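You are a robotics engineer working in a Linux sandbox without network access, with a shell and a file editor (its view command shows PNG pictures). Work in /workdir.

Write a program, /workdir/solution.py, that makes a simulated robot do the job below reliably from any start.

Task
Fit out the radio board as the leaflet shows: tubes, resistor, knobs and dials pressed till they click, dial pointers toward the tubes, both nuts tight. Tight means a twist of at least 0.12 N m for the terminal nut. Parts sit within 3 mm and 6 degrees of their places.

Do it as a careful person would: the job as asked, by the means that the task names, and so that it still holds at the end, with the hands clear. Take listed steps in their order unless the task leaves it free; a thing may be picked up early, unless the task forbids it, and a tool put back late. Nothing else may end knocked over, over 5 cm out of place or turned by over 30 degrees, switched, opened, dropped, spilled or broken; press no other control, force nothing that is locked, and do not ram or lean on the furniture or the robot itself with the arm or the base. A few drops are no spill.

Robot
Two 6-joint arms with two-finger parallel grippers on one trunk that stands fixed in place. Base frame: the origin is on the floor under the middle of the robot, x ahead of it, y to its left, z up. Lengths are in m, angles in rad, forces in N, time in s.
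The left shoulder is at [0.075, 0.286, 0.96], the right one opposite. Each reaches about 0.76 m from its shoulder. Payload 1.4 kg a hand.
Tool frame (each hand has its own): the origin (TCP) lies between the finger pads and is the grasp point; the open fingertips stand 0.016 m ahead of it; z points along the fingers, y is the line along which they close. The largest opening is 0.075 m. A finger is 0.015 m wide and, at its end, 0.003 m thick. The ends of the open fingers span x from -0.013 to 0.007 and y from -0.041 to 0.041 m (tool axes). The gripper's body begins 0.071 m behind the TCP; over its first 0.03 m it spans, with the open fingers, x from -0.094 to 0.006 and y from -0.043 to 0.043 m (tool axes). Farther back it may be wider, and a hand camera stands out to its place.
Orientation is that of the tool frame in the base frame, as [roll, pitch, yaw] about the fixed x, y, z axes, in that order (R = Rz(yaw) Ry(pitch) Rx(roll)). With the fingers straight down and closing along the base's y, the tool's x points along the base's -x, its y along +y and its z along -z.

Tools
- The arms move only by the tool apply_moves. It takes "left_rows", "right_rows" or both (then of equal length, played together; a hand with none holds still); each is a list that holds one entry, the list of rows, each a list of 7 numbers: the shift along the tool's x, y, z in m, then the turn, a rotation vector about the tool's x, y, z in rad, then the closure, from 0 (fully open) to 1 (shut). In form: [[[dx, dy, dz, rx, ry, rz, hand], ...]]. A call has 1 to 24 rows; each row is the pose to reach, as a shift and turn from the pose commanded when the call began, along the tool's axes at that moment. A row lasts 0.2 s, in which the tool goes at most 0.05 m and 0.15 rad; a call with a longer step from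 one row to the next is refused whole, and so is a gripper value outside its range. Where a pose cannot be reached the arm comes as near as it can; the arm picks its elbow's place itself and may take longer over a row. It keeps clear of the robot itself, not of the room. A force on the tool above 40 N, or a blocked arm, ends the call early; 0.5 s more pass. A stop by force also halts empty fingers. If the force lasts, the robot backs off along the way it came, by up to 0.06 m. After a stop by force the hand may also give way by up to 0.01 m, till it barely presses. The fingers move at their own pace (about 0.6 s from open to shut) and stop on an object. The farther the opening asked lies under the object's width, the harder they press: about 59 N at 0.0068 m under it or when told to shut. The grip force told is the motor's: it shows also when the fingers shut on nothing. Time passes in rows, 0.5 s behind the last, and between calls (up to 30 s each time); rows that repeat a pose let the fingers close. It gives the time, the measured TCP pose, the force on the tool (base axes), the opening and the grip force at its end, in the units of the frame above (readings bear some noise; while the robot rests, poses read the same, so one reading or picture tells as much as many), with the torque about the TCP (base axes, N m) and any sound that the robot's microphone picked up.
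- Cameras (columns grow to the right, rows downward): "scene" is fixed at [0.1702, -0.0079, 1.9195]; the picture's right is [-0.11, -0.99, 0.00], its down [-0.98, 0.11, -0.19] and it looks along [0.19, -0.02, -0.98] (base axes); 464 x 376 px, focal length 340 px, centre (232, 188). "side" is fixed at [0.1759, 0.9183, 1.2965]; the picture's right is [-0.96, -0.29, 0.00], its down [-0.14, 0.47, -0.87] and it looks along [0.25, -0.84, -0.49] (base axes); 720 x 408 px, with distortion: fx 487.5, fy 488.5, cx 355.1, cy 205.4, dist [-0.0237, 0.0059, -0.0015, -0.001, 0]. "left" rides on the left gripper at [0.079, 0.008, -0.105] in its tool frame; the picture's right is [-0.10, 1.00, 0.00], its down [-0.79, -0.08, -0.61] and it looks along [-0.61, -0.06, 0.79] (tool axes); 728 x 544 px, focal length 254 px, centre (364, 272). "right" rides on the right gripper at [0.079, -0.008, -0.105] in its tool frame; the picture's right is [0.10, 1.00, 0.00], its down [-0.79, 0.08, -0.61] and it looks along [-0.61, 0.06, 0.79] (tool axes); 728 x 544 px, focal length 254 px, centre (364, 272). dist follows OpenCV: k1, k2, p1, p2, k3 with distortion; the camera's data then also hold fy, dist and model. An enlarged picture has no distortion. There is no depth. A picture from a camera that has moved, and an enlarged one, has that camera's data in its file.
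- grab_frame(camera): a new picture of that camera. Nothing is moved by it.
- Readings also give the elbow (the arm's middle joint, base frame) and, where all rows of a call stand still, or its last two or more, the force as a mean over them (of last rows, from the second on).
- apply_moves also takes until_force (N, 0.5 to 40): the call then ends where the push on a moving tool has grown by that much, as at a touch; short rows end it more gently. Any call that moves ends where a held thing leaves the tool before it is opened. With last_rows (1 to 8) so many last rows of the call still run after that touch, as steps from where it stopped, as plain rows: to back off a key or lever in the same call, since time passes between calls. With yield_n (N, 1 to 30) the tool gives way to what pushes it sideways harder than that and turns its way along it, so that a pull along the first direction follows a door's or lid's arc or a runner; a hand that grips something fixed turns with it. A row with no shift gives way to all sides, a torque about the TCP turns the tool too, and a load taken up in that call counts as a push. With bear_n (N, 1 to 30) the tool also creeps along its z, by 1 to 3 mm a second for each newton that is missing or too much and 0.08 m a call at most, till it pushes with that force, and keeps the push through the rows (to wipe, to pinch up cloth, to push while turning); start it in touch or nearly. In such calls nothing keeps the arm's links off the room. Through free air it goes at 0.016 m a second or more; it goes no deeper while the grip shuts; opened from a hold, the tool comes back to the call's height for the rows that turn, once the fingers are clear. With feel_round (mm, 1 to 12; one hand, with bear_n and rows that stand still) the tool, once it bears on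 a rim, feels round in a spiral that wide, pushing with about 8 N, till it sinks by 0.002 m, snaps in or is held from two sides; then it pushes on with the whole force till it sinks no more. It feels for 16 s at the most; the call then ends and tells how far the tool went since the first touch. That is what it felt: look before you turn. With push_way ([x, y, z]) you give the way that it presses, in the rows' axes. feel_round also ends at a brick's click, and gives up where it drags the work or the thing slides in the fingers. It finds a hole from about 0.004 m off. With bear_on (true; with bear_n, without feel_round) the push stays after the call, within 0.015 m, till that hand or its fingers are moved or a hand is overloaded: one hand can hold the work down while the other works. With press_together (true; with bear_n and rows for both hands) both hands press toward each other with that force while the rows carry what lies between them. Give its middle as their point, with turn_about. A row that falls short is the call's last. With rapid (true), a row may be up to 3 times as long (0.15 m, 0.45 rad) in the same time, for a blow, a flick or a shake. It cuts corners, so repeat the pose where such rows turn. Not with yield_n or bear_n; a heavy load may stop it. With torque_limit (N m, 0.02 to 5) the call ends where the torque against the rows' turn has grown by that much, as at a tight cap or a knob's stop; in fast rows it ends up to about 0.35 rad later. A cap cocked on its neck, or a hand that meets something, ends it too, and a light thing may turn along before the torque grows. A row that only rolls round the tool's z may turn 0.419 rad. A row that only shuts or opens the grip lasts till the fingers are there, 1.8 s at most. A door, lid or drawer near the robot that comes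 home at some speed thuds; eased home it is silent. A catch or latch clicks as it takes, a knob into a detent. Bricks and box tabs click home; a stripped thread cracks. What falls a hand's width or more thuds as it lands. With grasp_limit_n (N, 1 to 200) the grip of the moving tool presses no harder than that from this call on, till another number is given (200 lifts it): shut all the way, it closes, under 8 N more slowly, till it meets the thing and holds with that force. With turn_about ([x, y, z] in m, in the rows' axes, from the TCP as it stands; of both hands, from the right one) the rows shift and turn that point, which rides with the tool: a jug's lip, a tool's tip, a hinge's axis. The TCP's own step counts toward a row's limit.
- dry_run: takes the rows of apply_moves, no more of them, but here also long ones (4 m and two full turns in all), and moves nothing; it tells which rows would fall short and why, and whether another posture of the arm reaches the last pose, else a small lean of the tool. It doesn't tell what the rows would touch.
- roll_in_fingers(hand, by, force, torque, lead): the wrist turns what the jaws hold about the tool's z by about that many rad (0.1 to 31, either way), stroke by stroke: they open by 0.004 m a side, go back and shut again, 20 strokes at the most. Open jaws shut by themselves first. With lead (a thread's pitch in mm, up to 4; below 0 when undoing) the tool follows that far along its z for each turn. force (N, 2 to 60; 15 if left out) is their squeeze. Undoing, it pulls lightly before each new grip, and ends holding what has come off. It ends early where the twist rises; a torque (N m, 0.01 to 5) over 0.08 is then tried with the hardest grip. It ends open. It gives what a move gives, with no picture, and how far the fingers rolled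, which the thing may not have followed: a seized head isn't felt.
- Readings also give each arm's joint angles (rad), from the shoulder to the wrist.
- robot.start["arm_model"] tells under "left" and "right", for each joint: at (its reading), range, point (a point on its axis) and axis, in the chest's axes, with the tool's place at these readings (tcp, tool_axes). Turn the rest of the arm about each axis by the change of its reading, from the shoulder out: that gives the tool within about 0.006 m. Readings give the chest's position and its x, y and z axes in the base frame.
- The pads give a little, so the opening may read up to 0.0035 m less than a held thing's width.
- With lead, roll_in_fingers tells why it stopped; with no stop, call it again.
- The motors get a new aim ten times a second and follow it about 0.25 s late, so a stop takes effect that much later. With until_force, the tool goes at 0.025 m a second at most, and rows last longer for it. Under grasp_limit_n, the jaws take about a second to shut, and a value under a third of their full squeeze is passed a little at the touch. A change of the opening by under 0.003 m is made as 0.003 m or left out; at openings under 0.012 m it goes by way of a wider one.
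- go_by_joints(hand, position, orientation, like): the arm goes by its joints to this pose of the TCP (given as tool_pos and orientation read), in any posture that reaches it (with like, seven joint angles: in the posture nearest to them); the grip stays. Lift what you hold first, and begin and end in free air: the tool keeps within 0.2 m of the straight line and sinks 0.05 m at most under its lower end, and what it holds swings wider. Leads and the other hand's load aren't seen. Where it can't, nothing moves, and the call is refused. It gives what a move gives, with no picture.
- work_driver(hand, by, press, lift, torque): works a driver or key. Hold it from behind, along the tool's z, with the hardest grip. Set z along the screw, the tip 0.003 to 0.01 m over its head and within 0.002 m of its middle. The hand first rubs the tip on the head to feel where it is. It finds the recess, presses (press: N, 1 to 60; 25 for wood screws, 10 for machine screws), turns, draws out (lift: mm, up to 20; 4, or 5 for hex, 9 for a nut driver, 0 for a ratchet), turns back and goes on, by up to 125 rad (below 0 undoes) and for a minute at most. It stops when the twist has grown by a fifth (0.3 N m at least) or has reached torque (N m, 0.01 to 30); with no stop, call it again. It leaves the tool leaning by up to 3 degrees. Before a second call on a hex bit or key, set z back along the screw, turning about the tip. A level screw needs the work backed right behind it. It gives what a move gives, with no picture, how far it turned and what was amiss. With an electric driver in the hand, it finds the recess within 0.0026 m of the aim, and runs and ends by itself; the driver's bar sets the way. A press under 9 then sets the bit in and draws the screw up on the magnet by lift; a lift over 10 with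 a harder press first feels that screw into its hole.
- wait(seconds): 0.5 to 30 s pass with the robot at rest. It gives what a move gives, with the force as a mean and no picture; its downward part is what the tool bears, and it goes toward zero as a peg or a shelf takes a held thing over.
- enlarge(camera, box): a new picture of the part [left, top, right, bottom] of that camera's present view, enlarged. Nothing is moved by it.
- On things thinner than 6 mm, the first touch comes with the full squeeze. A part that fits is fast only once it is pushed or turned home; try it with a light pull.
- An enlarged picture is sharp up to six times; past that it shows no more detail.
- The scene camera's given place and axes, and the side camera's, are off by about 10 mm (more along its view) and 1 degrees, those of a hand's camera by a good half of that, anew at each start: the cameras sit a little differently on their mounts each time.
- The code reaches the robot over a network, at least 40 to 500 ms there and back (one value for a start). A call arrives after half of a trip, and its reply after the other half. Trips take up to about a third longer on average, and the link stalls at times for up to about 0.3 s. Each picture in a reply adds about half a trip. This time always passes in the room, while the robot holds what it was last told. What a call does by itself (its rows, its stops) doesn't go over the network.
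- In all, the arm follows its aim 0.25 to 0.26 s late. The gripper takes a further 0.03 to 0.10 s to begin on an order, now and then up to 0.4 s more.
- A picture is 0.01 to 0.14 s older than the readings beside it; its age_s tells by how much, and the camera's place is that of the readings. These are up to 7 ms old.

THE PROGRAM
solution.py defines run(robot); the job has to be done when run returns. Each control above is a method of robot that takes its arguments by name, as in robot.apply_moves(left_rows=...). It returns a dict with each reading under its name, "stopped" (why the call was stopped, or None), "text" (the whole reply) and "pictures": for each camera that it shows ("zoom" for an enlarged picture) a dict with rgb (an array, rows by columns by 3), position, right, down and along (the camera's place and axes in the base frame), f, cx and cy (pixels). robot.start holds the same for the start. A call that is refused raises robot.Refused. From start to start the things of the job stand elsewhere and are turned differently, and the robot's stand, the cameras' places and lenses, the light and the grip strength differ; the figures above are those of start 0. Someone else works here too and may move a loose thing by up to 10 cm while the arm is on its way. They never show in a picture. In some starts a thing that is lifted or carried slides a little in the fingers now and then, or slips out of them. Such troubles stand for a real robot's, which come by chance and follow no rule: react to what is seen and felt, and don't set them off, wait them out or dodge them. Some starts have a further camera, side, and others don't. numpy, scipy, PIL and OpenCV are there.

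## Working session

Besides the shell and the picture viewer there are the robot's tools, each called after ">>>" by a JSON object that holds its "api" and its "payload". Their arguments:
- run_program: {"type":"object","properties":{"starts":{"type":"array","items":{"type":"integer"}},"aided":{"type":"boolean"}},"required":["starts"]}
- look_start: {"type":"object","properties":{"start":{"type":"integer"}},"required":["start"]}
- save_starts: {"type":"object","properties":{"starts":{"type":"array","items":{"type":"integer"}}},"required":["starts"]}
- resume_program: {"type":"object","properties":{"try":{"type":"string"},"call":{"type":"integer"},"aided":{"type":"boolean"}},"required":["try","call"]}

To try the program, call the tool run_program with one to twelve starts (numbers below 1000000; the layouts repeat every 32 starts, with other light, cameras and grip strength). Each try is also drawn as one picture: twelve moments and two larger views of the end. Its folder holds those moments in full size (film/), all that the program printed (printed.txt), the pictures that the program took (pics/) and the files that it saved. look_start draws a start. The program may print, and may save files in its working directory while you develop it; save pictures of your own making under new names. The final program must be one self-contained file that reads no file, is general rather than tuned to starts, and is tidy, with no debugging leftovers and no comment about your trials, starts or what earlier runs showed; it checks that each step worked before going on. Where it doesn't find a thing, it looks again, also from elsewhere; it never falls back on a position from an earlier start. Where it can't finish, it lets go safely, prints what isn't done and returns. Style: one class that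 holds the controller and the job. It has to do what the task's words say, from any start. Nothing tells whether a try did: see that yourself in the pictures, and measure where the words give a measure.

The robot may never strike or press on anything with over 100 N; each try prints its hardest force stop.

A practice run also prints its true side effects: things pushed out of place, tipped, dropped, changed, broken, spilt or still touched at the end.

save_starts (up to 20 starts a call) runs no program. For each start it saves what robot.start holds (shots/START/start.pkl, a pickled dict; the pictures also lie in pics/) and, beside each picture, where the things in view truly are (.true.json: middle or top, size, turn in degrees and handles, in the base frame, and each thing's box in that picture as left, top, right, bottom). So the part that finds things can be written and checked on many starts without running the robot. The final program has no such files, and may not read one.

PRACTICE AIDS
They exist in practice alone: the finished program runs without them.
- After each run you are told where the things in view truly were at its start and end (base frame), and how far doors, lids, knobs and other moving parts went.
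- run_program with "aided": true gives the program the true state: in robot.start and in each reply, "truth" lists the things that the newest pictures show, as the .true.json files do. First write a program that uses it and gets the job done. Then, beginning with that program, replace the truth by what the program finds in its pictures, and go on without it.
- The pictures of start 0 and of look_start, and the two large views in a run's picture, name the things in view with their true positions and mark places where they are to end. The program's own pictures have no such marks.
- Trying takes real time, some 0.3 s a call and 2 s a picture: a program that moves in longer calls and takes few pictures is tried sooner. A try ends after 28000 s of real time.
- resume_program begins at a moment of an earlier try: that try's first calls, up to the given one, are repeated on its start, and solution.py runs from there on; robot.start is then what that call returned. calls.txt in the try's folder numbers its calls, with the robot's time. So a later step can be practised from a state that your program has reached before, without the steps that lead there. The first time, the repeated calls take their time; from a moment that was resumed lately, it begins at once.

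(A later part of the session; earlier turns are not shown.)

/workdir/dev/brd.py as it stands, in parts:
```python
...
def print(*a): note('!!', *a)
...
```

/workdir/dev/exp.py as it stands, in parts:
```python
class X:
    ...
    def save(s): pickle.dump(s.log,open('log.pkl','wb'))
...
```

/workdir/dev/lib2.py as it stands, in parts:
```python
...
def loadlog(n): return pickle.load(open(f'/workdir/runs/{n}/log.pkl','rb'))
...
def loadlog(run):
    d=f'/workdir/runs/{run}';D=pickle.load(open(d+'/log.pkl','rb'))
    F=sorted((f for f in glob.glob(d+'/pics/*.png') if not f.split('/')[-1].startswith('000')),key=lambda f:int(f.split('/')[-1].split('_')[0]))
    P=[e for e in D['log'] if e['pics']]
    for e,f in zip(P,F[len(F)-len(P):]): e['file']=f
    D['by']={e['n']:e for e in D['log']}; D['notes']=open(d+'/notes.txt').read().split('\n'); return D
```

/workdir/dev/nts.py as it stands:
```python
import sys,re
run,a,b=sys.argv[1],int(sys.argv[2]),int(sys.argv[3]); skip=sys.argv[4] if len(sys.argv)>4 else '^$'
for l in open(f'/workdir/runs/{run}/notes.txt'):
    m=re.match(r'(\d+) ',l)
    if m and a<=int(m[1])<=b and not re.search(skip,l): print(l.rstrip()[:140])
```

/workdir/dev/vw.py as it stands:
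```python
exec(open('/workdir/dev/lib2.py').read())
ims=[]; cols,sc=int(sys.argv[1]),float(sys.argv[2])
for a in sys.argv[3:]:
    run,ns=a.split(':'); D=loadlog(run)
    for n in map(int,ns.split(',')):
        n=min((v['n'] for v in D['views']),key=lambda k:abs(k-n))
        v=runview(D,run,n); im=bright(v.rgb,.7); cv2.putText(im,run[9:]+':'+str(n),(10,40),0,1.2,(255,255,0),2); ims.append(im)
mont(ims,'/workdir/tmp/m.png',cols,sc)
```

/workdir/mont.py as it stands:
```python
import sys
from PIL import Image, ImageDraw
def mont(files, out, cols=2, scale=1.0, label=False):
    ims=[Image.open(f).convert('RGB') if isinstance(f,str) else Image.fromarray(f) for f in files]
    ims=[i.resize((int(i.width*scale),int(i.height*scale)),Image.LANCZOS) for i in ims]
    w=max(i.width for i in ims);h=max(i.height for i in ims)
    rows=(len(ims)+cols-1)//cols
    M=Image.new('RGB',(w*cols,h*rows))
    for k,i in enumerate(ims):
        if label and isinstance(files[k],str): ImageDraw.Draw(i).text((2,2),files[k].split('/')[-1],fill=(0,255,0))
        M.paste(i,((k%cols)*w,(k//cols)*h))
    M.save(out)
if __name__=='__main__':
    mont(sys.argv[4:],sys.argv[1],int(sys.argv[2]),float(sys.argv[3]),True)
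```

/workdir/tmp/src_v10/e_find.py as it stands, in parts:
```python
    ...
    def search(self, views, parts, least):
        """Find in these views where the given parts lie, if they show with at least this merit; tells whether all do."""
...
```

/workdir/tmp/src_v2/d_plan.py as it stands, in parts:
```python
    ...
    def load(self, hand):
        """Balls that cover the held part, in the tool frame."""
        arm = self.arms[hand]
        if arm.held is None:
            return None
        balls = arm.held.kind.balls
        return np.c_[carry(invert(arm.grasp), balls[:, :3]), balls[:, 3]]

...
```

```bash
cd /workdir && nproc; for s in 52 55 56 57 58 63; do echo "$s $(grep ' cpu ' runs/039_start$s/notes.txt | tail -1)"; done; for s in 55 63; do echo start$s; grep -E '!!|BUG| == ' runs/039_start$s/notes.txt | cut -c1-150; done
```

```text
2
52 1305 cpu 227.68
55 1563 cpu 186.53
56 981 cpu 132.41
57 931 cpu 153.76
58 1004 cpu 146.77
63 710 cpu 258.65
start55
79 !! board: stopped in row 15 (left hand): the arm was blocked; the commanded pose is now the measured one
95 !! board: stopped in row 16 (left hand): the arm was blocked; the commanded pose is now the measured one
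109 !! board: stopped in row 18 (left hand): the arm was blocked; the commanded pose is now the measured one
118 == 0 (silvered tube) t 298.90
173 == 1 (silvered tube) t 394.40
229 == 2 (silvered tube) t 492.80
265 == 3 (silvered tube) t 552.40
321 == 4 (amber tube) t 641.70
356 == 5 (green coil) t 703.10
490 == 6 (red coil) t 977.60
528 == 7 (blue coil) t 1054.50
570 == 8 (can) t 1125.60
604 == 9 (can) t 1182.30
640 == 10 (resistor) t 1241.60
775 !! resistor: it does not click
828 == 11 (nut) t 1556.00
833 !! nut: it is no longer where it was
1165 == 12 (nut) t 2149.80
1428 == 13 (knob) t 2620.90
1464 == 14 (knob) t 2676.00
1496 == 15 (dial) t 2731.70
1532 == 16 (dial) t 2789.90
1569 == 17 () t 2847.70
1570 !! The radio is fitted out.
start63
71 !! resistor: no grasp reaches it
77 !! resistor: no grasp reaches it
111 !! resistor: no grasp reaches it
146 !! resistor: no grasp reaches it
183 !! resistor: no grasp reaches it
185 == 0 (silvered tube) t 609.20
198 !! silvered tube: stopped in row 4 (left hand): the held thing left the tool; the commanded pose is now the measured one
240 == 1 (silvered tube) t 714.60
270 == 2 (silvered tube) t 767.90
328 == 3 (silvered tube) t 877.40
384 == 4 (amber tube) t 974.80
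417 == 5 (green coil) t 1029.40
496 == 6 (red coil) t 1179.00
590 == 7 (blue coil) t 1360.90
646 == 8 (can) t 1459.80
679 == 9 (can) t 1517.00
712 == 10 (resistor) t 1573.70
714 !! resistor: it is out of reach
728 !! resistor: it is out of reach
770 !! resistor: it is out of reach
813 !! resistor: it is out of reach
859 !! resistor: it is out of reach
860 !! Not done: resistor, nut, nut, knob, knob, dial, dial
```

View /workdir/runs/039_start63/film.png

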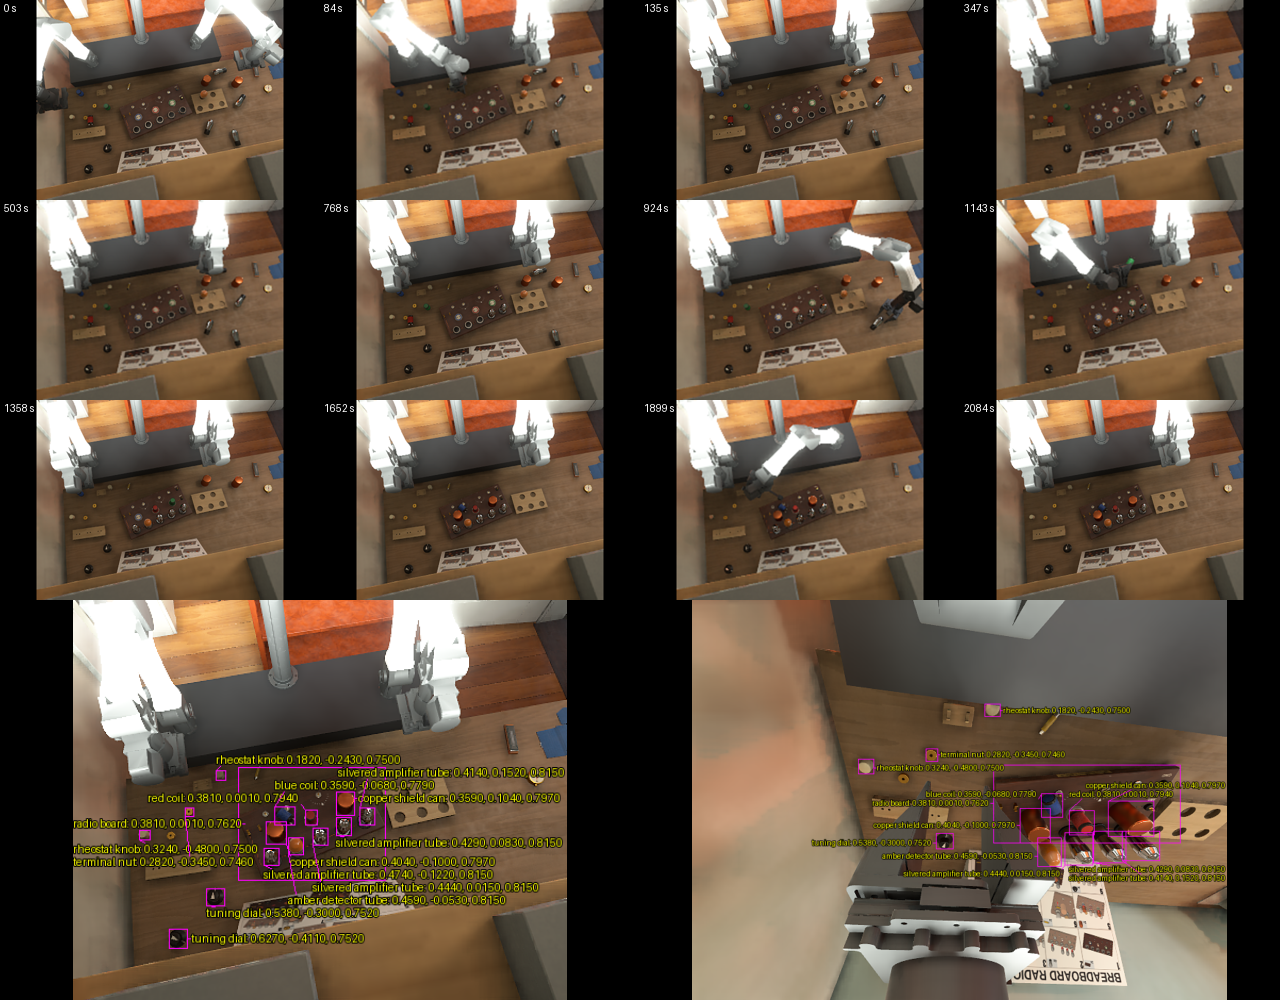

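```bash
cd /workdir && grep " found " runs/039_start63/notes.txt | head -10; python dev/nts.py 039_start63 71 80 'XXX' | tail -22;  python dev/nts.py 039_start63 588 730 'board \[' | cut -c1-170
```

```text
67 found green coil ([303.3 -266.6 768.0])
67 found red coil ([351.7 -373.4 755.0])
67 found blue coil ([186.5 -414.7 768.1])
67 found amber tube ([347.0 291.4 785.1])
67 found can ([255.0 335.3 772.6] [299.5 516.0 772.6])
67 found dial ([533.0 -298.7 752.1] [622.5 -411.3 752.0])
67 found silvered tube ([525.9 282.8 758.1] [415.0 501.6 758.1] [206.6 434.2 758.1] [612.5 413.1 758.1])
67 found knob ([316.5 -479.8 749.8] [172.6 -239.8 749.8])
67 found nut ([336.6 -402.9 746.5] [274.5 -343.2 746.5])
67 found resistor ([188.5 -127.4 745.0])
71 examine right (0.85 0.85) 1.00 [1.7 -1.4 -0.1] 1.00
71 plan l:(0 99.00) r:(0 99.00) direct (inf)
71 detour (inf left) 1.97
71 drag inf left lean 48 to -89 cam 0 tilt -48 [-18.6 31.1 0.0]
71 drag inf left lean 66 to -60 cam 0 tilt 66 [-59.8 69.2 0.0]
71 !! resistor: no grasp reaches it
73 watch ()
73 arrivals ([215.0 -497.5 740.0] [657.5 -437.5 740.0] [242.5 -0.0 740.0])
75 examine right (0.82 0.81) 1.00 [-1.3 -0.7 -0.0] 1.00
75 shut in resistor
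77 examine right (0.84 0.84) 1.00 [1.1 0.1 -0.0] 1.00
77 plan l:(0 99.00) r:(0 99.00) direct (inf)
77 detour (inf left) 2.09
77 drag inf left lean 67 to -110 cam 0 tilt 67 [25.2 76.3 0.0]
77 drag inf left lean 38 to -63 cam 0 tilt -38 [-24.2 14.1 0.0]
77 !! resistor: no grasp reaches it
79 watch ()
79 arrivals ([180.0 -47.5 740.0] [347.5 -435.0 740.0] [265.0 95.0 740.0])
590 examine right (0.87) 1.00 [1.5 -1.5 0.1] 1.00
590 watch ()
590 == 7 (blue coil) t 1360.90
592 examine right (0.80) 3.50 [-0.0 -0.1 1.1] 1.00
592 plan l:(0 99.00) r:(1558 1.23) direct (6.23 right)
592 detour (10.46 right) 1.27
592 grasp right lean 26 to -171 cam -26 tilt 0
595   see 0.94 45.00 [2.6 0.0 -1.5] [0.0 0.0 0.0]
597   see 0.87 15.00 [1.0 -2.4 -1.4] [0.0 0.1 0.0]
599   see 0.81 0.00 [0.6 -1.0 -0.9] [0.0 -1.0 0.0]
600 gripped 28.50
602   held [-0.2 0.3 -0.0 0.1 0.1 -0.0] (0.88 0.87) 0 blue coil
605 pins [-8.6 -7.3 -13.7 -5.5 5.1 -0.0] 0.91 24.81 -7.19
605 destination 5.75
605 insert lean 26 to -44 cam -26 tilt -0
610   held [0.8 1.2 -14.0 2.4 -3.2 -0.0] (0.64 0.85) 0 blue coil
610  align [-3.3 0.1 -8.2] [-1.9 2.9 -0.6]
612   held [-0.0 0.0 -0.2 0.1 0.1 0.0] (0.85 0.84) 0 blue coil
612  align [-0.6 -3.3 -8.4] [-0.7 0.5 0.5]
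614   held [-0.1 0.0 -0.1 0.1 0.1 0.0] (0.85 0.80) 0 blue coil
614  align [-0.1 -2.5 -5.9] [-0.7 0.0 0.1]
616   held [-0.1 0.1 -0.3 0.1 0.1 0.0] (0.85 0.85) 0 blue coil
616  align [-0.9 -1.0 -1.6] [-0.3 0.2 -0.3]
618   held [-0.1 0.1 -0.2 0.1 0.1 0.0] (0.86 0.80) 0 blue coil
618  align [0.6 -1.5 -2.3] [-0.3 -0.0 0.3]
620   held [-0.1 0.1 -0.1 0.1 0.1 0.0] (0.84 0.81) 0 blue coil
620  align [-0.2 -1.0 -0.7] [-0.4 0.1 -0.1]
623   held [-0.0 0.0 -0.2 0.1 0.0 0.0] (0.86 0.84) 0 blue coil
623  probe [-0.8 -1.0 6.2] (1.10 1.40 2.80) 4
625   held [-0.1 0.0 -0.1 0.1 0.1 0.0] (0.85 0.84) 0 blue coil
625  probe [-0.7 -1.0 6.1] (0.90 -0.10 9.70) 10
628   held [-0.0 0.1 -0.3 0.1 0.0 0.0] (0.86 0.82) 0 blue coil
628  align [0.4 -0.2 -0.2] [-0.5 0.2 4.9]
630   held [-0.0 0.1 -0.3 0.1 0.0 0.0] (0.85 0.85) 0 blue coil
630  align [-0.7 1.4 0.8] [0.6 -0.1 -0.1]
632   held [0.0 0.1 -0.4 0.1 0.0 0.0] (0.86 0.84) 0 blue coil
632  align [0.8 -1.2 -1.0] [-0.2 -0.0 0.3]
634   held [0.0 0.1 -0.3 0.1 0.0 0.0] (0.85 0.79) 0 blue coil
634  align [-0.1 0.4 0.8] [0.1 0.2 0.0]
637   held [-0.0 0.1 -0.2 0.1 0.0 0.0] (0.85 0.85) 0 blue coil
637  probe [-0.8 -0.3 6.2] (-1.10 -1.30 5.20) 4
639   held [0.0 0.1 -0.3 0.1 0.0 0.0] (0.85 0.81) 0 blue coil
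639  probe [-0.9 -0.3 5.9] (3.00 3.30 7.80) 10
644 seated [-0.5 -0.3 -1.5 0.7 -2.4 -0.0] 0.71
644 cpu 254.54
646 watch ()
646 == 8 (can) t 1459.80
648 examine left (0.90) 1.00 [0.3 1.7 -1.1] 1.00
648 plan l:(885 0.03) r:(0 99.00) direct (0.30 left)
648 grasp left lean 4 to 69 cam 4 tilt 0
651   see 0.92 45.00 [-0.9 -0.5 1.3] [0.0 0.0 0.0]
653   see 0.91 15.00 [-0.9 -1.2 -1.1] [0.0 -0.0 0.0]
655   see 0.91 0.00 [-0.7 -0.5 -1.7] [0.0 -0.5 0.0]
657   see 0.90 0.00 [-0.2 0.2 -0.4] [-0.3 -0.9 -0.9]
658 gripped 47.40
660   held [-0.0 -0.5 0.3 -0.0 -0.3 -0.0] (0.96 0.96) 0 can
660 destination 0.25
660 insert lean 4 to -130 cam 4 tilt 0
664   held [-0.2 -0.4 0.4 0.0 -0.2 0.0] (0.83 0.83) 0 can
664  align [-1.2 -2.0 -2.6] [0.3 0.4 -0.0]
667   held [-0.1 -0.4 0.4 -0.0 -0.2 -0.0] (0.89 0.89) 0 can
667  align [-2.0 -2.0 -2.6] [-0.0 0.5 0.0]
669   held [-0.1 -0.5 0.5 -0.1 -0.2 -0.0] (0.90 0.90) 0 can
669  align [-0.5 0.8 0.5] [0.1 -0.2 0.0]
672   held [-0.1 -0.5 0.4 -0.1 -0.1 -0.0] (0.88 0.88) 0 can
672  probe [-0.9 -1.2 -2.6] (-0.90 1.00 2.60) 4
677 seated [-0.2 -0.7 -3.7 0.8 -0.1 0.0] 0.86
677 cpu 256.63
679 watch ()
679 == 9 (can) t 1517.00
681 examine left (0.97) 1.00 [0.5 2.0 -0.3] 1.00
681 plan l:(1487 0.00) r:(0 99.00) direct (0.14 left)
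681 grasp left lean 38 to 96 cam 38 tilt 0
684   see 0.90 45.00 [-0.7 0.9 -1.0] [0.0 0.0 0.0]
686   see 0.87 15.00 [-1.6 -0.4 -1.1] [0.0 0.5 0.0]
688   see 0.89 0.00 [-0.8 -0.6 -1.0] [0.0 -0.2 0.0]
689 gripped 47.70
691   held [-0.1 -0.5 0.6 0.1 0.1 -0.0] (0.86 0.87) 0 can
691 destination 0.13
691 insert lean 38 to 7 cam 38 tilt -0
695   held [0.0 -0.9 0.8 -0.0 -0.1 -0.0] (0.83 0.84) 0 can
695  align [-1.3 -2.9 -4.8] [0.8 -0.2 0.0]
697   held [-0.1 -0.8 0.7 0.1 0.0 -0.0] (0.82 0.83) 0 can
697  align [-0.8 -0.2 -0.5] [0.1 -0.4 0.0]
700   held [-0.1 -0.7 0.8 0.2 0.0 -0.0] (0.86 0.87) 0 can
700  align [-1.2 0.4 -0.7] [0.0 -0.3 0.0]
702   held [-0.1 -0.8 0.8 0.2 0.1 -0.0] (0.84 0.85) 0 can
702  align [-0.1 -0.3 0.3] [0.0 -0.3 0.0]
705   held [-0.0 -0.6 0.8 0.2 -0.1 0.0] (0.83 0.84) 0 can
705  probe [-0.1 0.3 -1.3] (-4.40 8.60 2.70) 4
710 seated [-0.5 1.3 -2.0 0.3 -0.1 0.0] 0.84
710 cpu 258.65
712 watch ()
712 == 10 (resistor) t 1573.70
714 examine right (0.79 0.79) 1.00 [0.5 -0.2 -0.1] 1.00
714 plan l:(0 99.00) r:(0 99.00) direct (inf left)
714 detour (inf left) 2.11
714 drag inf left lean 31 to -92 cam 0 tilt 31 [20.3 39.8 0.0]
714 drag inf left lean 55 to -66 cam 55 tilt -0 [-44.6 76.5 0.0]
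714 plan l:(0 99.00) r:(0 99.00) direct (inf left)
714 detour (inf left) 2.12
714 drag inf left lean 58 to -74 cam 58 tilt -0 [-24.3 63.2 0.0]
714 drag inf left lean 49 to -34 cam 49 tilt -0 [-72.6 21.6 0.0]
714 !! resistor: it is out of reach
717 seated [-0.1 -0.3 0.8 0.6 0.3 0.2] 0.91
720 seated [1.0 0.4 -2.4 -0.3 0.6 0.0] 0.87
722 seated [0.9 -0.5 -3.1 -0.0 0.4 0.0] 0.81
724 watch ()
724 arrivals ([292.5 -85.0 740.0] [537.5 180.0 740.0] [277.5 -35.0 740.0])
726 examine right (0.78 0.78) 1.00 [0.4 -0.3 -0.1] 1.00
728 examine right (0.78 0.78) 1.00 [-0.5 0.3 -0.1] 1.00
728 plan l:(0 99.00) r:(0 99.00) direct (inf left)
728 detour (inf left) 2.03
728 drag inf left lean 37 to -72 cam 37 tilt -0 [-14.8 61.5 0.0]
728 drag inf left lean 62 to -73 cam 62 tilt 0 [-17.9 35.0 0.0]
728 plan l:(0 99.00) r:(0 99.00) direct (inf left)
728 detour (inf left) 2.13
728 drag inf left lean 55 to -98 cam 0 tilt -55 [24.8 32.7 0.0]
728 drag inf left lean 46 to -68 cam 0 tilt 46 [-19.1 24.7 0.0]
728 !! resistor: it is out of reach
```

```bash
cd /workdir && python dev/vw.py 3 0.6 039_start63:637,639,644,677,695,697,700,705,710; python - <<'E'
exec(open('/workdir/dev/lib2.py').read())
D=loadlog('039_start63')
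for e in D['log']:
    if 634<e['n']<712 and (e['reply'].get('heard') or e['reply'].get('stopped')): print(e['n'],e['name'],e['reply'].get('heard'),e['reply'].get('stopped'))
E
python dev/nts.py 039_start63 636 648 XXX
```

```text
637   held [-0.0 0.1 -0.2 0.1 0.0 0.0] (0.85 0.85) 0 blue coil
637   board [0.1 -0.5 0.2 0.2 -0.2 0.1] 0.69 119.98
637  probe [-0.8 -0.3 6.2] (-1.10 -1.30 5.20) 4
639   held [0.0 0.1 -0.3 0.1 0.0 0.0] (0.85 0.81) 0 blue coil
639   board [-1.1 -1.9 -1.0 0.1 0.0 0.1] 0.70 134.87
639  probe [-0.9 -0.3 5.9] (3.00 3.30 7.80) 10
644   board [0.6 0.1 2.1 0.2 0.0 0.0] 0.64 100.15
644 seated [-0.5 -0.3 -1.5 0.7 -2.4 -0.0] 0.71
644 cpu 254.54
646 watch ()
646 == 8 (can) t 1459.80
648 examine left (0.90) 1.00 [0.3 1.7 -1.1] 1.00
648 plan l:(885 0.03) r:(0 99.00) direct (0.30 left)
648 grasp left lean 4 to 69 cam 4 tilt 0
```

View /workdir/tmp/m.png

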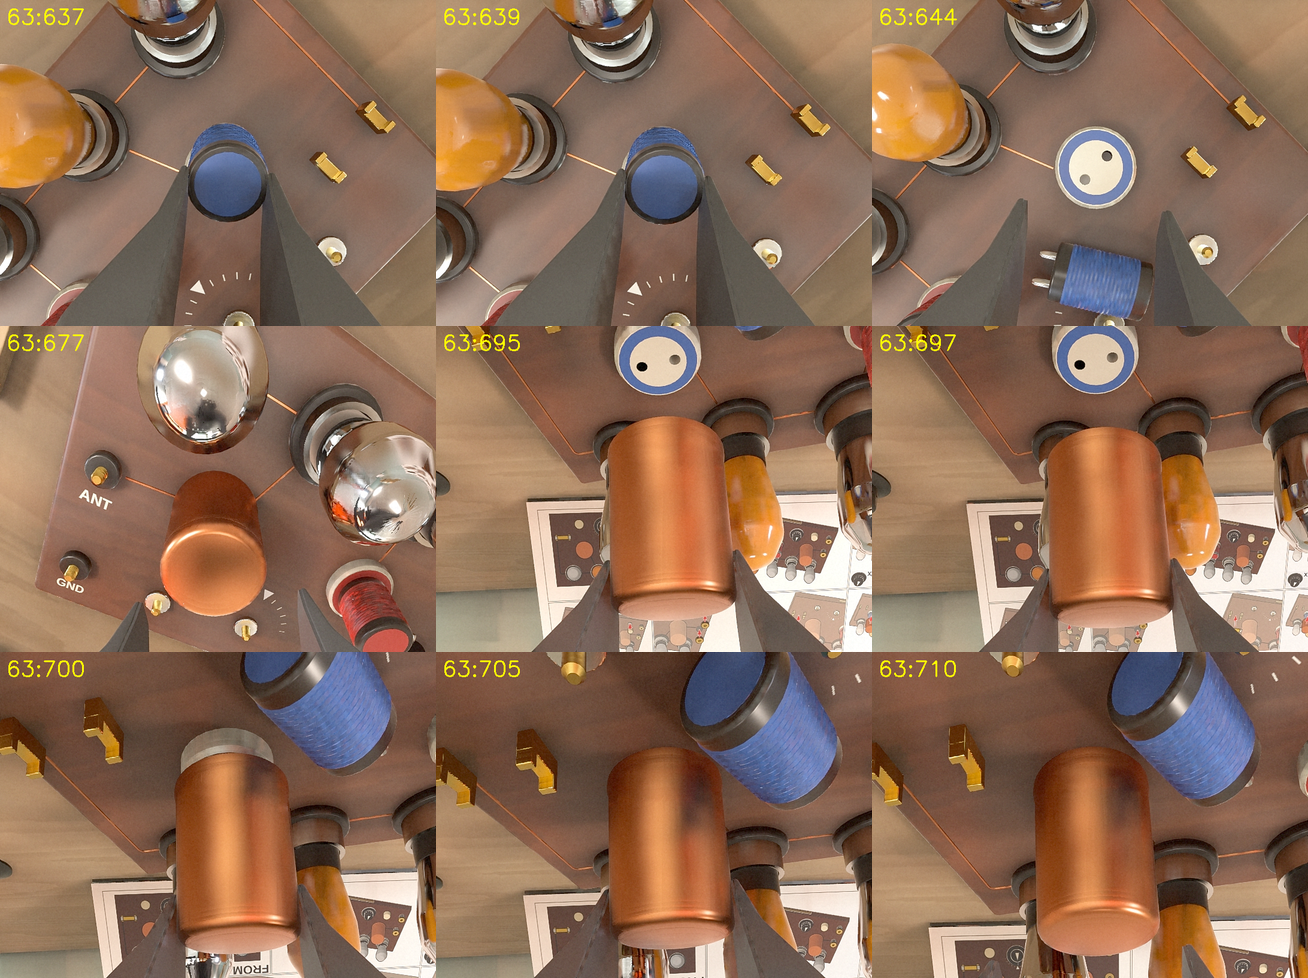

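```bash
cd /workdir && python dev/vw.py 2 0.8 039_start63:71,726 && python - <<'E'
from PIL import Image
import glob
fs=[f for f in sorted(glob.glob('/workdir/shots/*/pics/000_side.png'))]
print(len(fs))
pick=[f for f in fs if f.split('/')[3] in ('0','31','23','5','16','24','27','20')][:4]; print(pick)
a=Image.open('/workdir/tmp/m.png'); W=Image.new('RGB',(1440,816+a.height))
for k,f in enumerate(pick): W.paste(Image.open(f).convert('RGB').resize((720,408)),(720*(k%2),408*(k//2)))
W.paste(a,(0,816)); W.save('/workdir/tmp/m2.png')
E
```

```text
72
['/workdir/shots/0/pics/000_side.png', '/workdir/shots/16/pics/000_side.png', '/workdir/shots/20/pics/000_side.png', '/workdir/shots/23/pics/000_side.png']
```

View /workdir/tmp/m2.png

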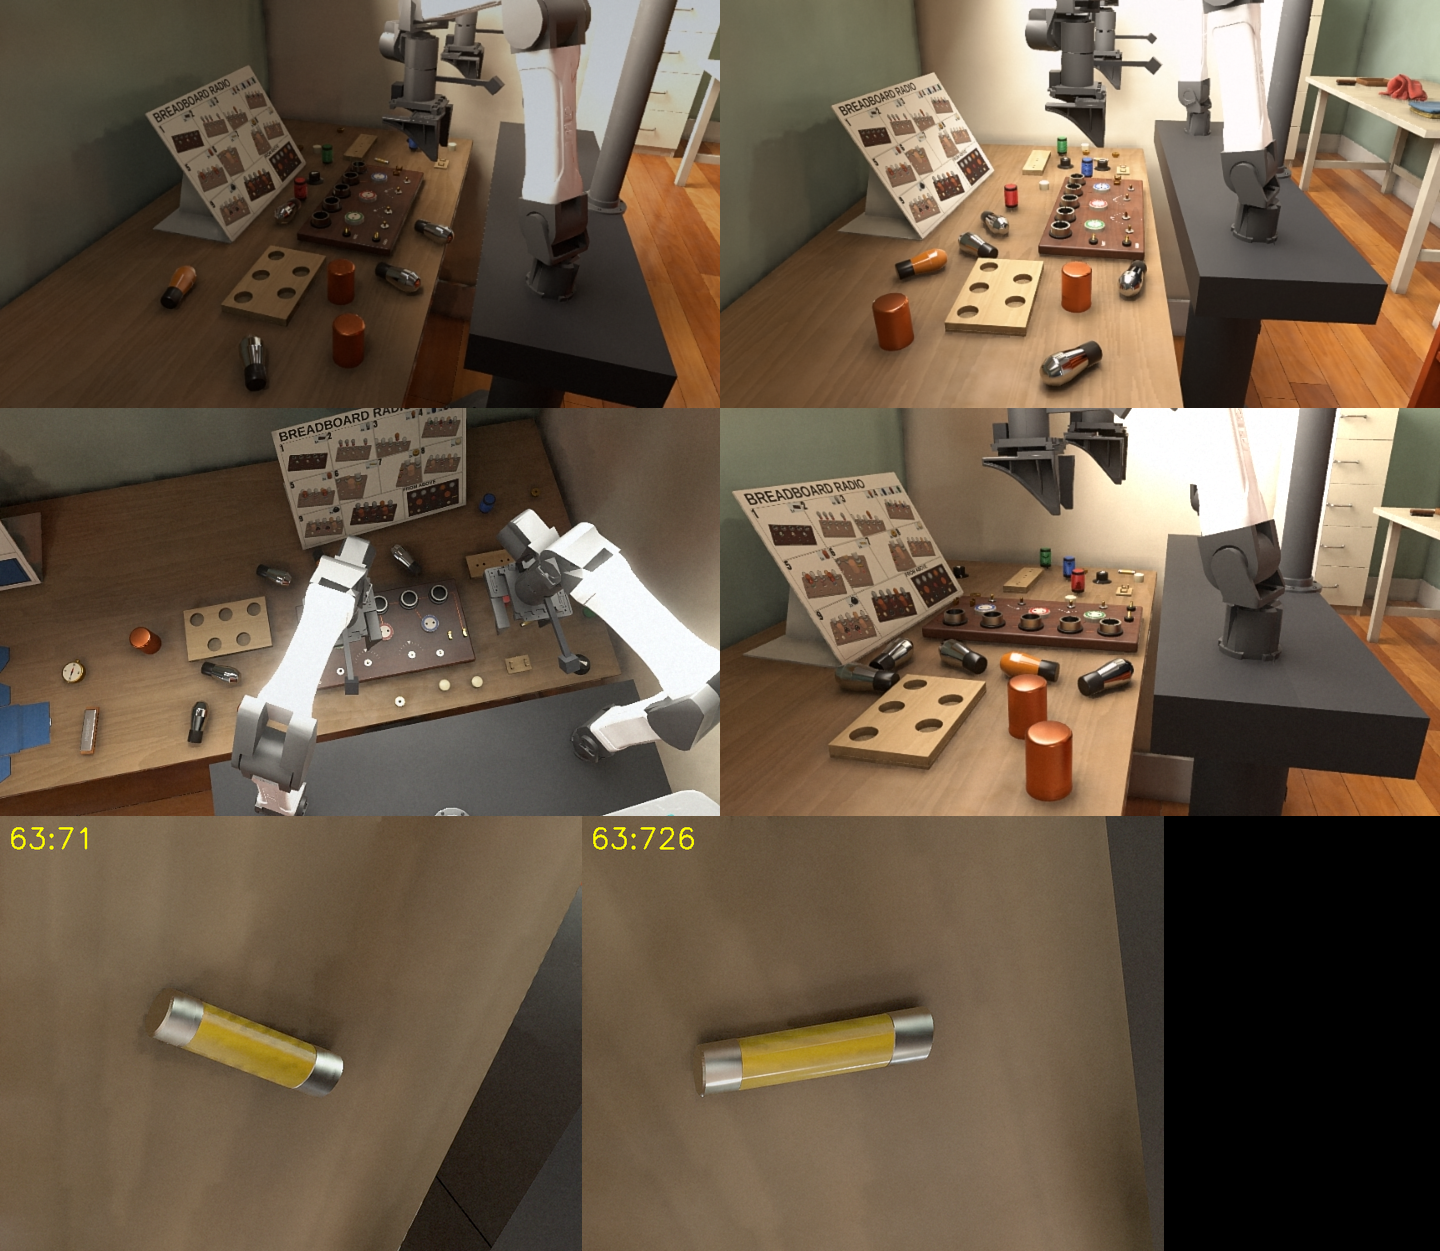

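```bash
cd /workdir && python - <<'E'
import json,numpy as np,cv2
for k,pts in ((16,[(476,277),(476,317),(665,283),(658,323),(464,323),(540,323)]),(23,[(431,283),(431,343),(708,309),(702,370)]),(0,[(467,336),(464,367),(676,376),(668,405)])):
    c=json.load(open(f'shots/{k}/pics/000_side.json')); K=np.array([[c.get('fx',c.get('f')),0,c['cx']],[0,c.get('fy',c.get('f')),c['cy']],[0,0,1]])
    u=cv2.undistortPoints(np.float32(pts)[:,None],K,np.array(c.get('dist',[0]*5),float))[:,0]
    R=np.array([c['right'],c['down'],c['along']]); d=np.c_[u,np.ones(len(u))]@R; o=np.array(c['position'])
    for y in (.5,.45,.42): print(k,y,np.round(o+d*((y-o[1])/d[:,1])[:,None],3)[:,[0,2]].tolist())
E
```

```text
16 0.5 [[0.176, 0.893], [0.17, 0.836], [-0.039, 0.895], [-0.045, 0.839], [0.184, 0.827], [0.093, 0.832]]
16 0.45 [[0.165, 0.862], [0.159, 0.8], [-0.071, 0.864], [-0.078, 0.803], [0.174, 0.789], [0.074, 0.795]]
16 0.42 [[0.159, 0.844], [0.153, 0.778], [-0.09, 0.846], [-0.097, 0.781], [0.169, 0.767], [0.063, 0.773]]
23 0.5 [[0.167, 0.904], [0.165, 0.848], [-0.04, 0.899], [-0.046, 0.846]]
23 0.45 [[0.168, 0.879], [0.165, 0.817], [-0.065, 0.874], [-0.072, 0.814]]
23 0.42 [[0.169, 0.864], [0.166, 0.798], [-0.08, 0.859], [-0.087, 0.795]]
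0 0.5 [[0.174, 0.909], [0.172, 0.861], [-0.035, 0.911], [-0.039, 0.869]]
0 0.45 [[0.173, 0.862], [0.171, 0.809], [-0.06, 0.865], [-0.065, 0.818]]
0 0.42 [[0.173, 0.834], [0.171, 0.777], [-0.075, 0.837], [-0.081, 0.788]]
```

```bash
cd /workdir && grep -E "board way|slide|socket|slid|!! board" runs/039_start55/notes.txt; python dev/nts.py 039_start55 356 490 'board \[|held|align|see ' | cut -c1-150; python dev/nts.py 039_start55 640 840 'board \[|held|align|see ' | cut -c1-150; grep strokes runs/039_start55/notes.txt
```

```text
73 board way [34.0 0.0 0.0] [380.1 -31.7 1.3]
73 slide 4.35 left [34.0 0.0 0.0] lean 28 to -7 cam 28 tilt 0 [134.9 64.8 26.7]
77 socket 36.30
79 !! board: stopped in row 15 (left hand): the arm was blocked; the commanded pose is now the measured one
89 board way [17.3 0.0 0.0] [399.5 -33.3 -0.7]
89 slide 3.94 left [17.3 0.0 0.0] lean 31 to -5 cam 31 tilt 0 [134.3 64.4 26.4]
93 socket 36.70
95 !! board: stopped in row 16 (left hand): the arm was blocked; the commanded pose is now the measured one
103 board way [10.6 0.0 0.0] [408.1 -34.1 -1.7]
103 slide 3.72 left [10.6 0.0 0.0] lean 30 to -24 cam 30 tilt 0 [134.9 66.1 26.5]
107 socket 36.70
109 !! board: stopped in row 18 (left hand): the arm was blocked; the commanded pose is now the measured one
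117 board way [7.1 0.0 0.0] [412.6 -34.5 -2.3]
356 watch ()
356 == 5 (green coil) t 703.10
358 examine right (0.71) 1.00 [1.2 -4.3 0.9] 1.00
360 examine right (0.80) 1.13 [-0.1 4.0 1.7] 1.00
362 examine right (0.81) 3.70 [-1.0 -0.8 0.6] 1.00
362 plan l:(0 99.00) r:(1690 0.14) direct (0.17 right)
362 grasp right lean 50 to -86 cam 50 tilt -0
374 gripped 28.30
379 pins [2.0 -0.5 1.6 -0.0 -0.6 0.0] 0.75 26.83 -57.03
379 destination inf
379 destination 8.15
387 down 0.00 lean 51 to -77 cam 51 tilt -0 0.00
389 examine right (0.74) 1.00 [0.6 -3.8 0.8] 1.00
391 examine right (0.81) 2.40 [0.3 4.1 1.6] 1.00
393 examine right (0.85) 3.01 [-0.4 1.0 0.3] 1.00
393 plan l:(0 99.00) r:(1368 0.00) direct (0.11 right)
393 grasp right lean 38 to 40 cam 38 tilt -0
405 gripped 28.70
410 pins [0.9 -0.5 0.5 0.9 -0.8 0.0] 0.90 23.21 46.09
410 destination inf
410 destination 8.07
418 down 0.00 lean 39 to -34 cam 39 tilt -0 0.00
420 examine right (0.41) 1.00 [-1.7 5.8 -0.1] 1.00
422 examine right (0.30) 1.00 [-2.6 -3.4 -0.0] 1.00
424 watch ()
424 arrivals ([597.5 -430.0 740.0] [510.0 -482.5 740.0] [452.5 -505.0 740.0])
430 identify [597.5 -430.0 740.0] 0.80 ([598.1 -427.6 757.2] 90.19)
432 examine right (0.86) 1.00 [0.0 1.8 0.2] 1.00
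434 examine right (0.88 0.81) 4.92 [-0.2 -1.3 0.3] 1.00
434 plan l:(0 99.00) r:(1506 0.35) direct (inf left)
434 detour (13.35 right) 3.24
434 grasp right lean 27 to -72 cam 22 tilt 15
442 gripped 28.30
447 pins [-1.8 -1.1 1.1 -0.0 -0.8 0.0] 0.86 22.44 -19.70
447 destination 4.00
455 down 90.00 lean 23 to 56 cam 22 tilt 4 0.00
457 examine right (0.90) 1.09 [-1.0 2.6 -0.1] 1.00
459 examine right (0.87) 15.48 [-1.6 -2.2 0.3] 1.00
459 plan l:(0 99.00) r:(1629 0.23) direct (2.22 right)
459 grasp right lean 29 to -144 cam -28 tilt 5
469 gripped 28.50
473 pins [0.1 1.0 1.4 1.5 -0.1 -0.0] 0.84 25.75 0.77
473 destination 1.15
473 insert lean 62 to 105 cam 62 tilt 0
483  probe [-0.9 0.5 1.2] (4.20 2.80 -2.60) 4
488 seated [-0.4 -0.2 0.8 0.4 0.4 0.7] 0.68
488 cpu 127.21
490 watch ()
490 == 6 (red coil) t 977.60
640 watch ()
640 == 10 (resistor) t 1241.60
642 examine right (0.82 0.82) 1.00 [1.6 -0.6 -0.0] 1.00
642 plan l:(0 99.00) r:(0 99.00) direct (inf left)
642 detour (inf left) 2.85
642 drag 5.78 right lean 35 to -126 cam 0 tilt -35 [69.4 52.7 0.0]
659 examine right (0.32 0.35) 1.00 [-3.7 9.3 0.0] 1.00
661 examine right (0.29 0.39) 1.00 [-16.4 6.0 -0.0] -0.99
663 watch ()
663 arrivals ([297.5 -422.5 740.0] [237.5 -265.0 740.0] [247.5 -380.0 740.0])
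670 identify [297.5 -422.5 740.0] 0.80 ([294.4 -423.9 746.1] 89.93)
670 plan l:(0 99.00) r:(708 1.40) direct (inf left)
670 detour (5.97 right) 3.02
670 grasp right lean 6 to 176 cam -5 tilt -2
682 gripped 8.70
684 destination 4.62
691 down 90.00 lean 7 to -104 cam -6 tilt -3 0.00
693 examine right (0.89 0.88) 1.00 [0.0 2.2 -0.0] 1.00
693 plan l:(0 99.00) r:(764 1.21) direct (inf left)
693 detour (6.12 right) 3.35
693 grasp right lean 7 to -120 cam -6 tilt -1
701 gripped 8.70
703 destination 4.79
710 down 90.00 lean 6 to 114 cam -6 tilt 1 0.00
712 examine right (0.86 0.86) 1.00 [-1.0 1.5 0.0] 1.00
712 plan l:(0 99.00) r:(750 1.44) direct (2.86 right)
712 grasp right lean 19 to -60 cam 19 tilt -1
727 gripped 8.60
729 destination 0.59
729 insert lean 21 to 32 cam 17 tilt 13
745  probe [-1.9 0.9 5.1] (1.50 0.90 0.30) 4
760  probe [0.9 0.9 2.7] (-4.20 -2.30 0.70) 4
761  press (0 0 -13) None (-9.20 -2.10 11.30) None
762  press (0 0 -19) None (2.30 0.60 18.30) None
763  press (0 0 -25) None (3.70 2.40 22.60) None
764  press (4 0 -25) None (-3.30 -0.30 22.60) None
765  press (0 4 -25) None (5.10 -1.70 22.50) None
766  press (-4 0 -25) None (-1.50 -0.70 1.00) stop
768  press (0 -4 -25) None (0.90 0.70 -0.10) stop
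770  press (0 0 -31) None (-5.60 -1.60 0.10) stop
775  pull -2.09 False
775 !! resistor: it does not click
776 destination 4.21
783 down 90.00 lean 18 to -37 cam 18 tilt 2 0.00
786 seated [-0.1 -0.4 0.7 0.4 -0.8 0.6] 0.89
788 seated [0.6 2.1 -2.5 -0.6 0.4 0.0] 0.83
790 seated [0.5 1.0 -1.8 -0.1 0.4 0.0] 0.81
792 watch ()
792 arrivals ([440.0 -365.0 740.0] [327.5 -437.5 740.0] [280.0 -427.5 740.0])
794 examine right (0.81 0.80) 1.00 [3.3 -1.8 0.0] 1.00
796 examine right (0.72 0.73) 1.00 [-1.6 -0.5 -0.0] 1.00
796 plan l:(0 99.00) r:(633 1.25) direct (3.27 right)
796 grasp right lean 11 to -43 cam 11 tilt 0
804 gripped 8.60
806 destination 1.06
806 insert lean 27 to 62 cam 10 tilt 25
822  probe [0.0 0.5 2.5] (-1.20 0.00 0.10) 4
823  press (0 0 -13) snap (7.60 2.20 11.10) None
826 cpu 163.20
828 watch ()
828 == 11 (nut) t 1556.00
830 examine right (0.91) 1.00 [-0.1 3.7 0.1] 1.00
830 plan l:(0 99.00) r:(1859 0.75) direct (1.29 right)
830 grasp right lean 38 to 84 cam 38 tilt 0
833 !! nut: it is no longer where it was
836 seated [-0.2 -0.3 0.7 0.4 -0.5 -0.2] 0.86
838 seated [-0.4 2.1 -1.9 -0.2 0.1 0.0] 0.88
840 seated [0.4 0.1 -0.8 -0.5 0.5 0.0] 0.81
880 strokes left 6 lean 6 to -92 cam 6 tilt 0
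1192 strokes right 11 lean 23 to 133 cam -23 tilt 0
```

```bash
cd /workdir && cat > tmp/y5.py <<'E'
import glob,re,numpy as np
rows=[];seat=[]
for d in sorted(glob.glob('/workdir/runs/03[1349]_start*')):
    try: L=open(d+'/notes.txt').read().split('\n')
    except Exception: continue
    part='';pr=[];ins=''
    for i,l in enumerate(L):
        if ' == ' in l: part=l.split('(')[1].split(')')[0]
        if ' insert ' in l: ins=l.split(' insert ')[1]; pr=[]
        m=re.search(r'probe \[(.*?)\] \((.*?)\) (\d+)',l)
        if m: pr.append((np.array(m[1].split(),float),np.array(m[2].split(),float),int(m[3])))
        m=re.search(r'seated \[(.*?)\] (\S+)',l)
        if m:
            seat.append((float(m[2]),d[-12:],l[:70],part))
            if pr and ('coil' in part or 'nut' in part):
                rows.append((part[-4:],pr[-1][0][2],pr[-1][2],pr[-1][1][2],len(pr),ins,m[1].split()[2],m[2],d[-12:],l.split()[0], [x for x in L[i:i+6] if '!!' in x][:1])); pr=[]
for k in ('coil','nut'):
    R=sorted([r for r in rows if r[0].endswith(k)],key=lambda r:-r[1]); print(k,len(R),np.percentile([r[1] for r in R],[5,25,50,75,95]))
    for r in R[:14]: print('  ',*r)
print(np.percentile([s[0] for s in seat],[1,2,5,10,50]))
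for s in sorted(seat)[:22]: print(s)
E
python tmp/y5.py
```

```text
coil 49 [0.3  0.6  1.2  2.8  5.58]
   coil 7.8 4 4.3 8 lean 43 to 44 cam 43 tilt 0 0.7 0.90 034_start142 663 []
   coil 6.5 4 2.4 1 lean 60 to -32 cam 60 tilt -1 0.8 0.91 034_start142 795 []
   coil 5.9 10 7.8 4 lean 26 to -44 cam -26 tilt -0 -1.5 0.71 /039_start63 644 []
   coil 5.1 4 1.5 2 lean 47 to -93 cam 47 tilt -0 0.3 0.72 034_start144 388 []
   coil 5.0 4 3.6 1 lean 61 to -52 cam 61 tilt 0 0.5 0.72 034_start134 466 []
   coil 4.8 4 0.0 1 lean 43 to 13 cam 43 tilt -0 0.4 0.81 034_start140 628 []
   coil 4.5 4 0.2 1 lean 44 to 36 cam 44 tilt 0 0.7 0.84 034_start128 590 []
   coil 4.3 4 3.6 1 lean 44 to 43 cam 44 tilt 0 0.5 0.85 /039_start56 451 []
   coil 4.0 4 2.1 1 lean 64 to 28 cam 64 tilt 1 0.3 0.59 034_start140 593 []
   coil 4.0 4 2.7 1 lean 62 to 36 cam 62 tilt 1 0.5 0.72 /039_start63 586 []
   coil 3.3 4 0.3 1 lean 60 to -44 cam 60 tilt 0 0.5 0.71 034_start137 632 []
   coil 2.9 4 0.7 1 lean 35 to 5 cam 35 tilt 0 0.6 0.82 /039_start57 450 []
   coil 2.8 4 1.2 1 lean 45 to 77 cam 45 tilt -1 0.3 0.82 034_start137 674 []
   coil 2.7 4 -0.3 1 lean 50 to -6 cam 50 tilt -0 0.4 0.84 034_start128 551 []
nut 25 [-0.38  0.3   0.4   0.7   1.48]
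   nut 2.5 4 0.1 1 lean 27 to 62 cam 10 tilt 25 0.7 0.86 /039_start55 836 []
   nut 1.6 4 0.3 1 lean 23 to -91 cam 23 tilt -0 0.3 0.84 034_start144 1018 []
   nut 1.0 4 2.9 1 lean 44 to -3 cam 44 tilt -0 0.8 0.84 /039_start57 597 []
   nut 0.8 4 2.8 2 lean 47 to -1 cam 47 tilt 0 0.7 0.85 034_start128 727 []
   nut 0.7 4 4.7 2 lean 46 to -58 cam 46 tilt 0 0.6 0.88 034_start142 1187 []
   nut 0.7 4 5.7 2 lean 18 to 64 cam 18 tilt -0 0.3 0.87 /039_start56 603 []
   nut 0.7 4 4.0 1 lean 43 to -56 cam 43 tilt 0 0.5 0.87 /039_start58 642 []
   nut 0.6 4 5.9 1 lean 45 to 23 cam 45 tilt -0 0.2 0.85 034_start140 927 []
   nut 0.6 4 5.0 1 lean 47 to 54 cam 47 tilt 0 0.3 0.83 034_start142 1323 []
   nut 0.6 4 0.9 1 lean 43 to -88 cam 43 tilt 0 0.3 0.82 034_start144 832 []
   nut 0.5 4 0.6 1 lean 32 to 84 cam 32 tilt 0 0.9 0.85 /039_start55 880 []
   nut 0.4 4 5.4 1 lean 42 to 91 cam 42 tilt -0 0.1 0.78 034_start131 1259 []
   nut 0.4 4 3.9 1 lean 35 to 11 cam 35 tilt 0 1.0 0.86 034_start134 722 []
   nut 0.4 4 3.1 1 lean 42 to -6 cam 42 tilt -0 0.9 0.85 034_start140 811 []
[0.5616 0.63   0.71   0.78   0.86  ]
(0.15, '/031_start67', '740 seated [0.4 -0.2 -2.6 1.3 0.4 -0.1] 0.15', 'can')
(0.16, '/031_start67', '738 seated [0.4 0.7 -2.8 1.2 0.2 -0.0] 0.16', 'can')
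(0.18, '/031_start75', '1065 seated [-0.9 1.7 0.3 0.4 0.3 -0.1] 0.18', 'can')
(0.19, '/031_start75', '1063 seated [-0.0 0.2 -2.2 -1.3 -0.6 0.3] 0.19', 'can')
(0.24, '/031_start77', '845 seated [-1.4 -0.9 0.5 -0.7 0.9 -0.2] 0.24', 'can')
(0.24, '/031_start80', '662 seated [-0.4 0.4 -0.6 0.6 0.7 -0.1] 0.24', 'can')
(0.26, '/031_start80', '664 seated [-0.2 -0.5 -0.0 0.4 1.8 -0.4] 0.26', 'can')
(0.29, '/031_start77', '843 seated [0.3 1.0 0.2 1.0 -0.4 -0.2] 0.29', 'can')
(0.54, '033_start112', '855 seated [-0.5 0.2 2.1 -0.1 -0.0 -0.0] 0.54', 'nut')
(0.55, '/039_start55', '1200 seated [1.0 0.5 1.4 0.1 0.1 -0.0] 0.55', 'nut')
(0.57, '/039_start52', '579 seated [-0.3 0.4 0.4 0.2 -0.0 -0.1] 0.57', 'green coil')
(0.58, '033_start112', '838 seated [-0.9 -0.1 -0.2 0.0 0.2 -0.0] 0.58', 'nut')
(0.59, '033_start112', '906 seated [-0.3 0.3 -0.5 -0.0 0.2 0.0] 0.59', 'nut')
(0.59, '034_start140', '593 seated [-0.0 0.8 0.3 0.0 0.1 0.7] 0.59', 'green coil')
(0.6, '033_start112', '889 seated [-0.1 0.3 -1.5 -0.0 0.3 0.0] 0.60', 'nut')
(0.61, '033_start112', '821 seated [-0.8 0.3 0.5 0.0 0.0 -0.0] 0.61', 'nut')
(0.61, '034_start144', '1145 seated [-0.4 0.1 -0.0 -0.1 0.2 0.0] 0.61', 'nut')
(0.62, '033_start112', '872 seated [-0.5 0.0 0.4 -0.0 0.1 0.0] 0.62', 'nut')
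(0.62, '034_start144', '1162 seated [-0.4 0.2 -0.8 -0.2 0.1 0.0] 0.62', 'nut')
(0.63, '/031_start82', '440 seated [0.2 -1.0 0.2 -0.1 -0.1 0.3] 0.63', 'green coil')
(0.63, '033_start104', '611 seated [-0.3 0.7 -1.8 0.1 -0.0 0.0] 0.63', 'nut')
(0.64, '034_start142', '833 seated [-0.5 0.0 0.6 0.4 0.0 -0.2] 0.64', 'blue coil')
```

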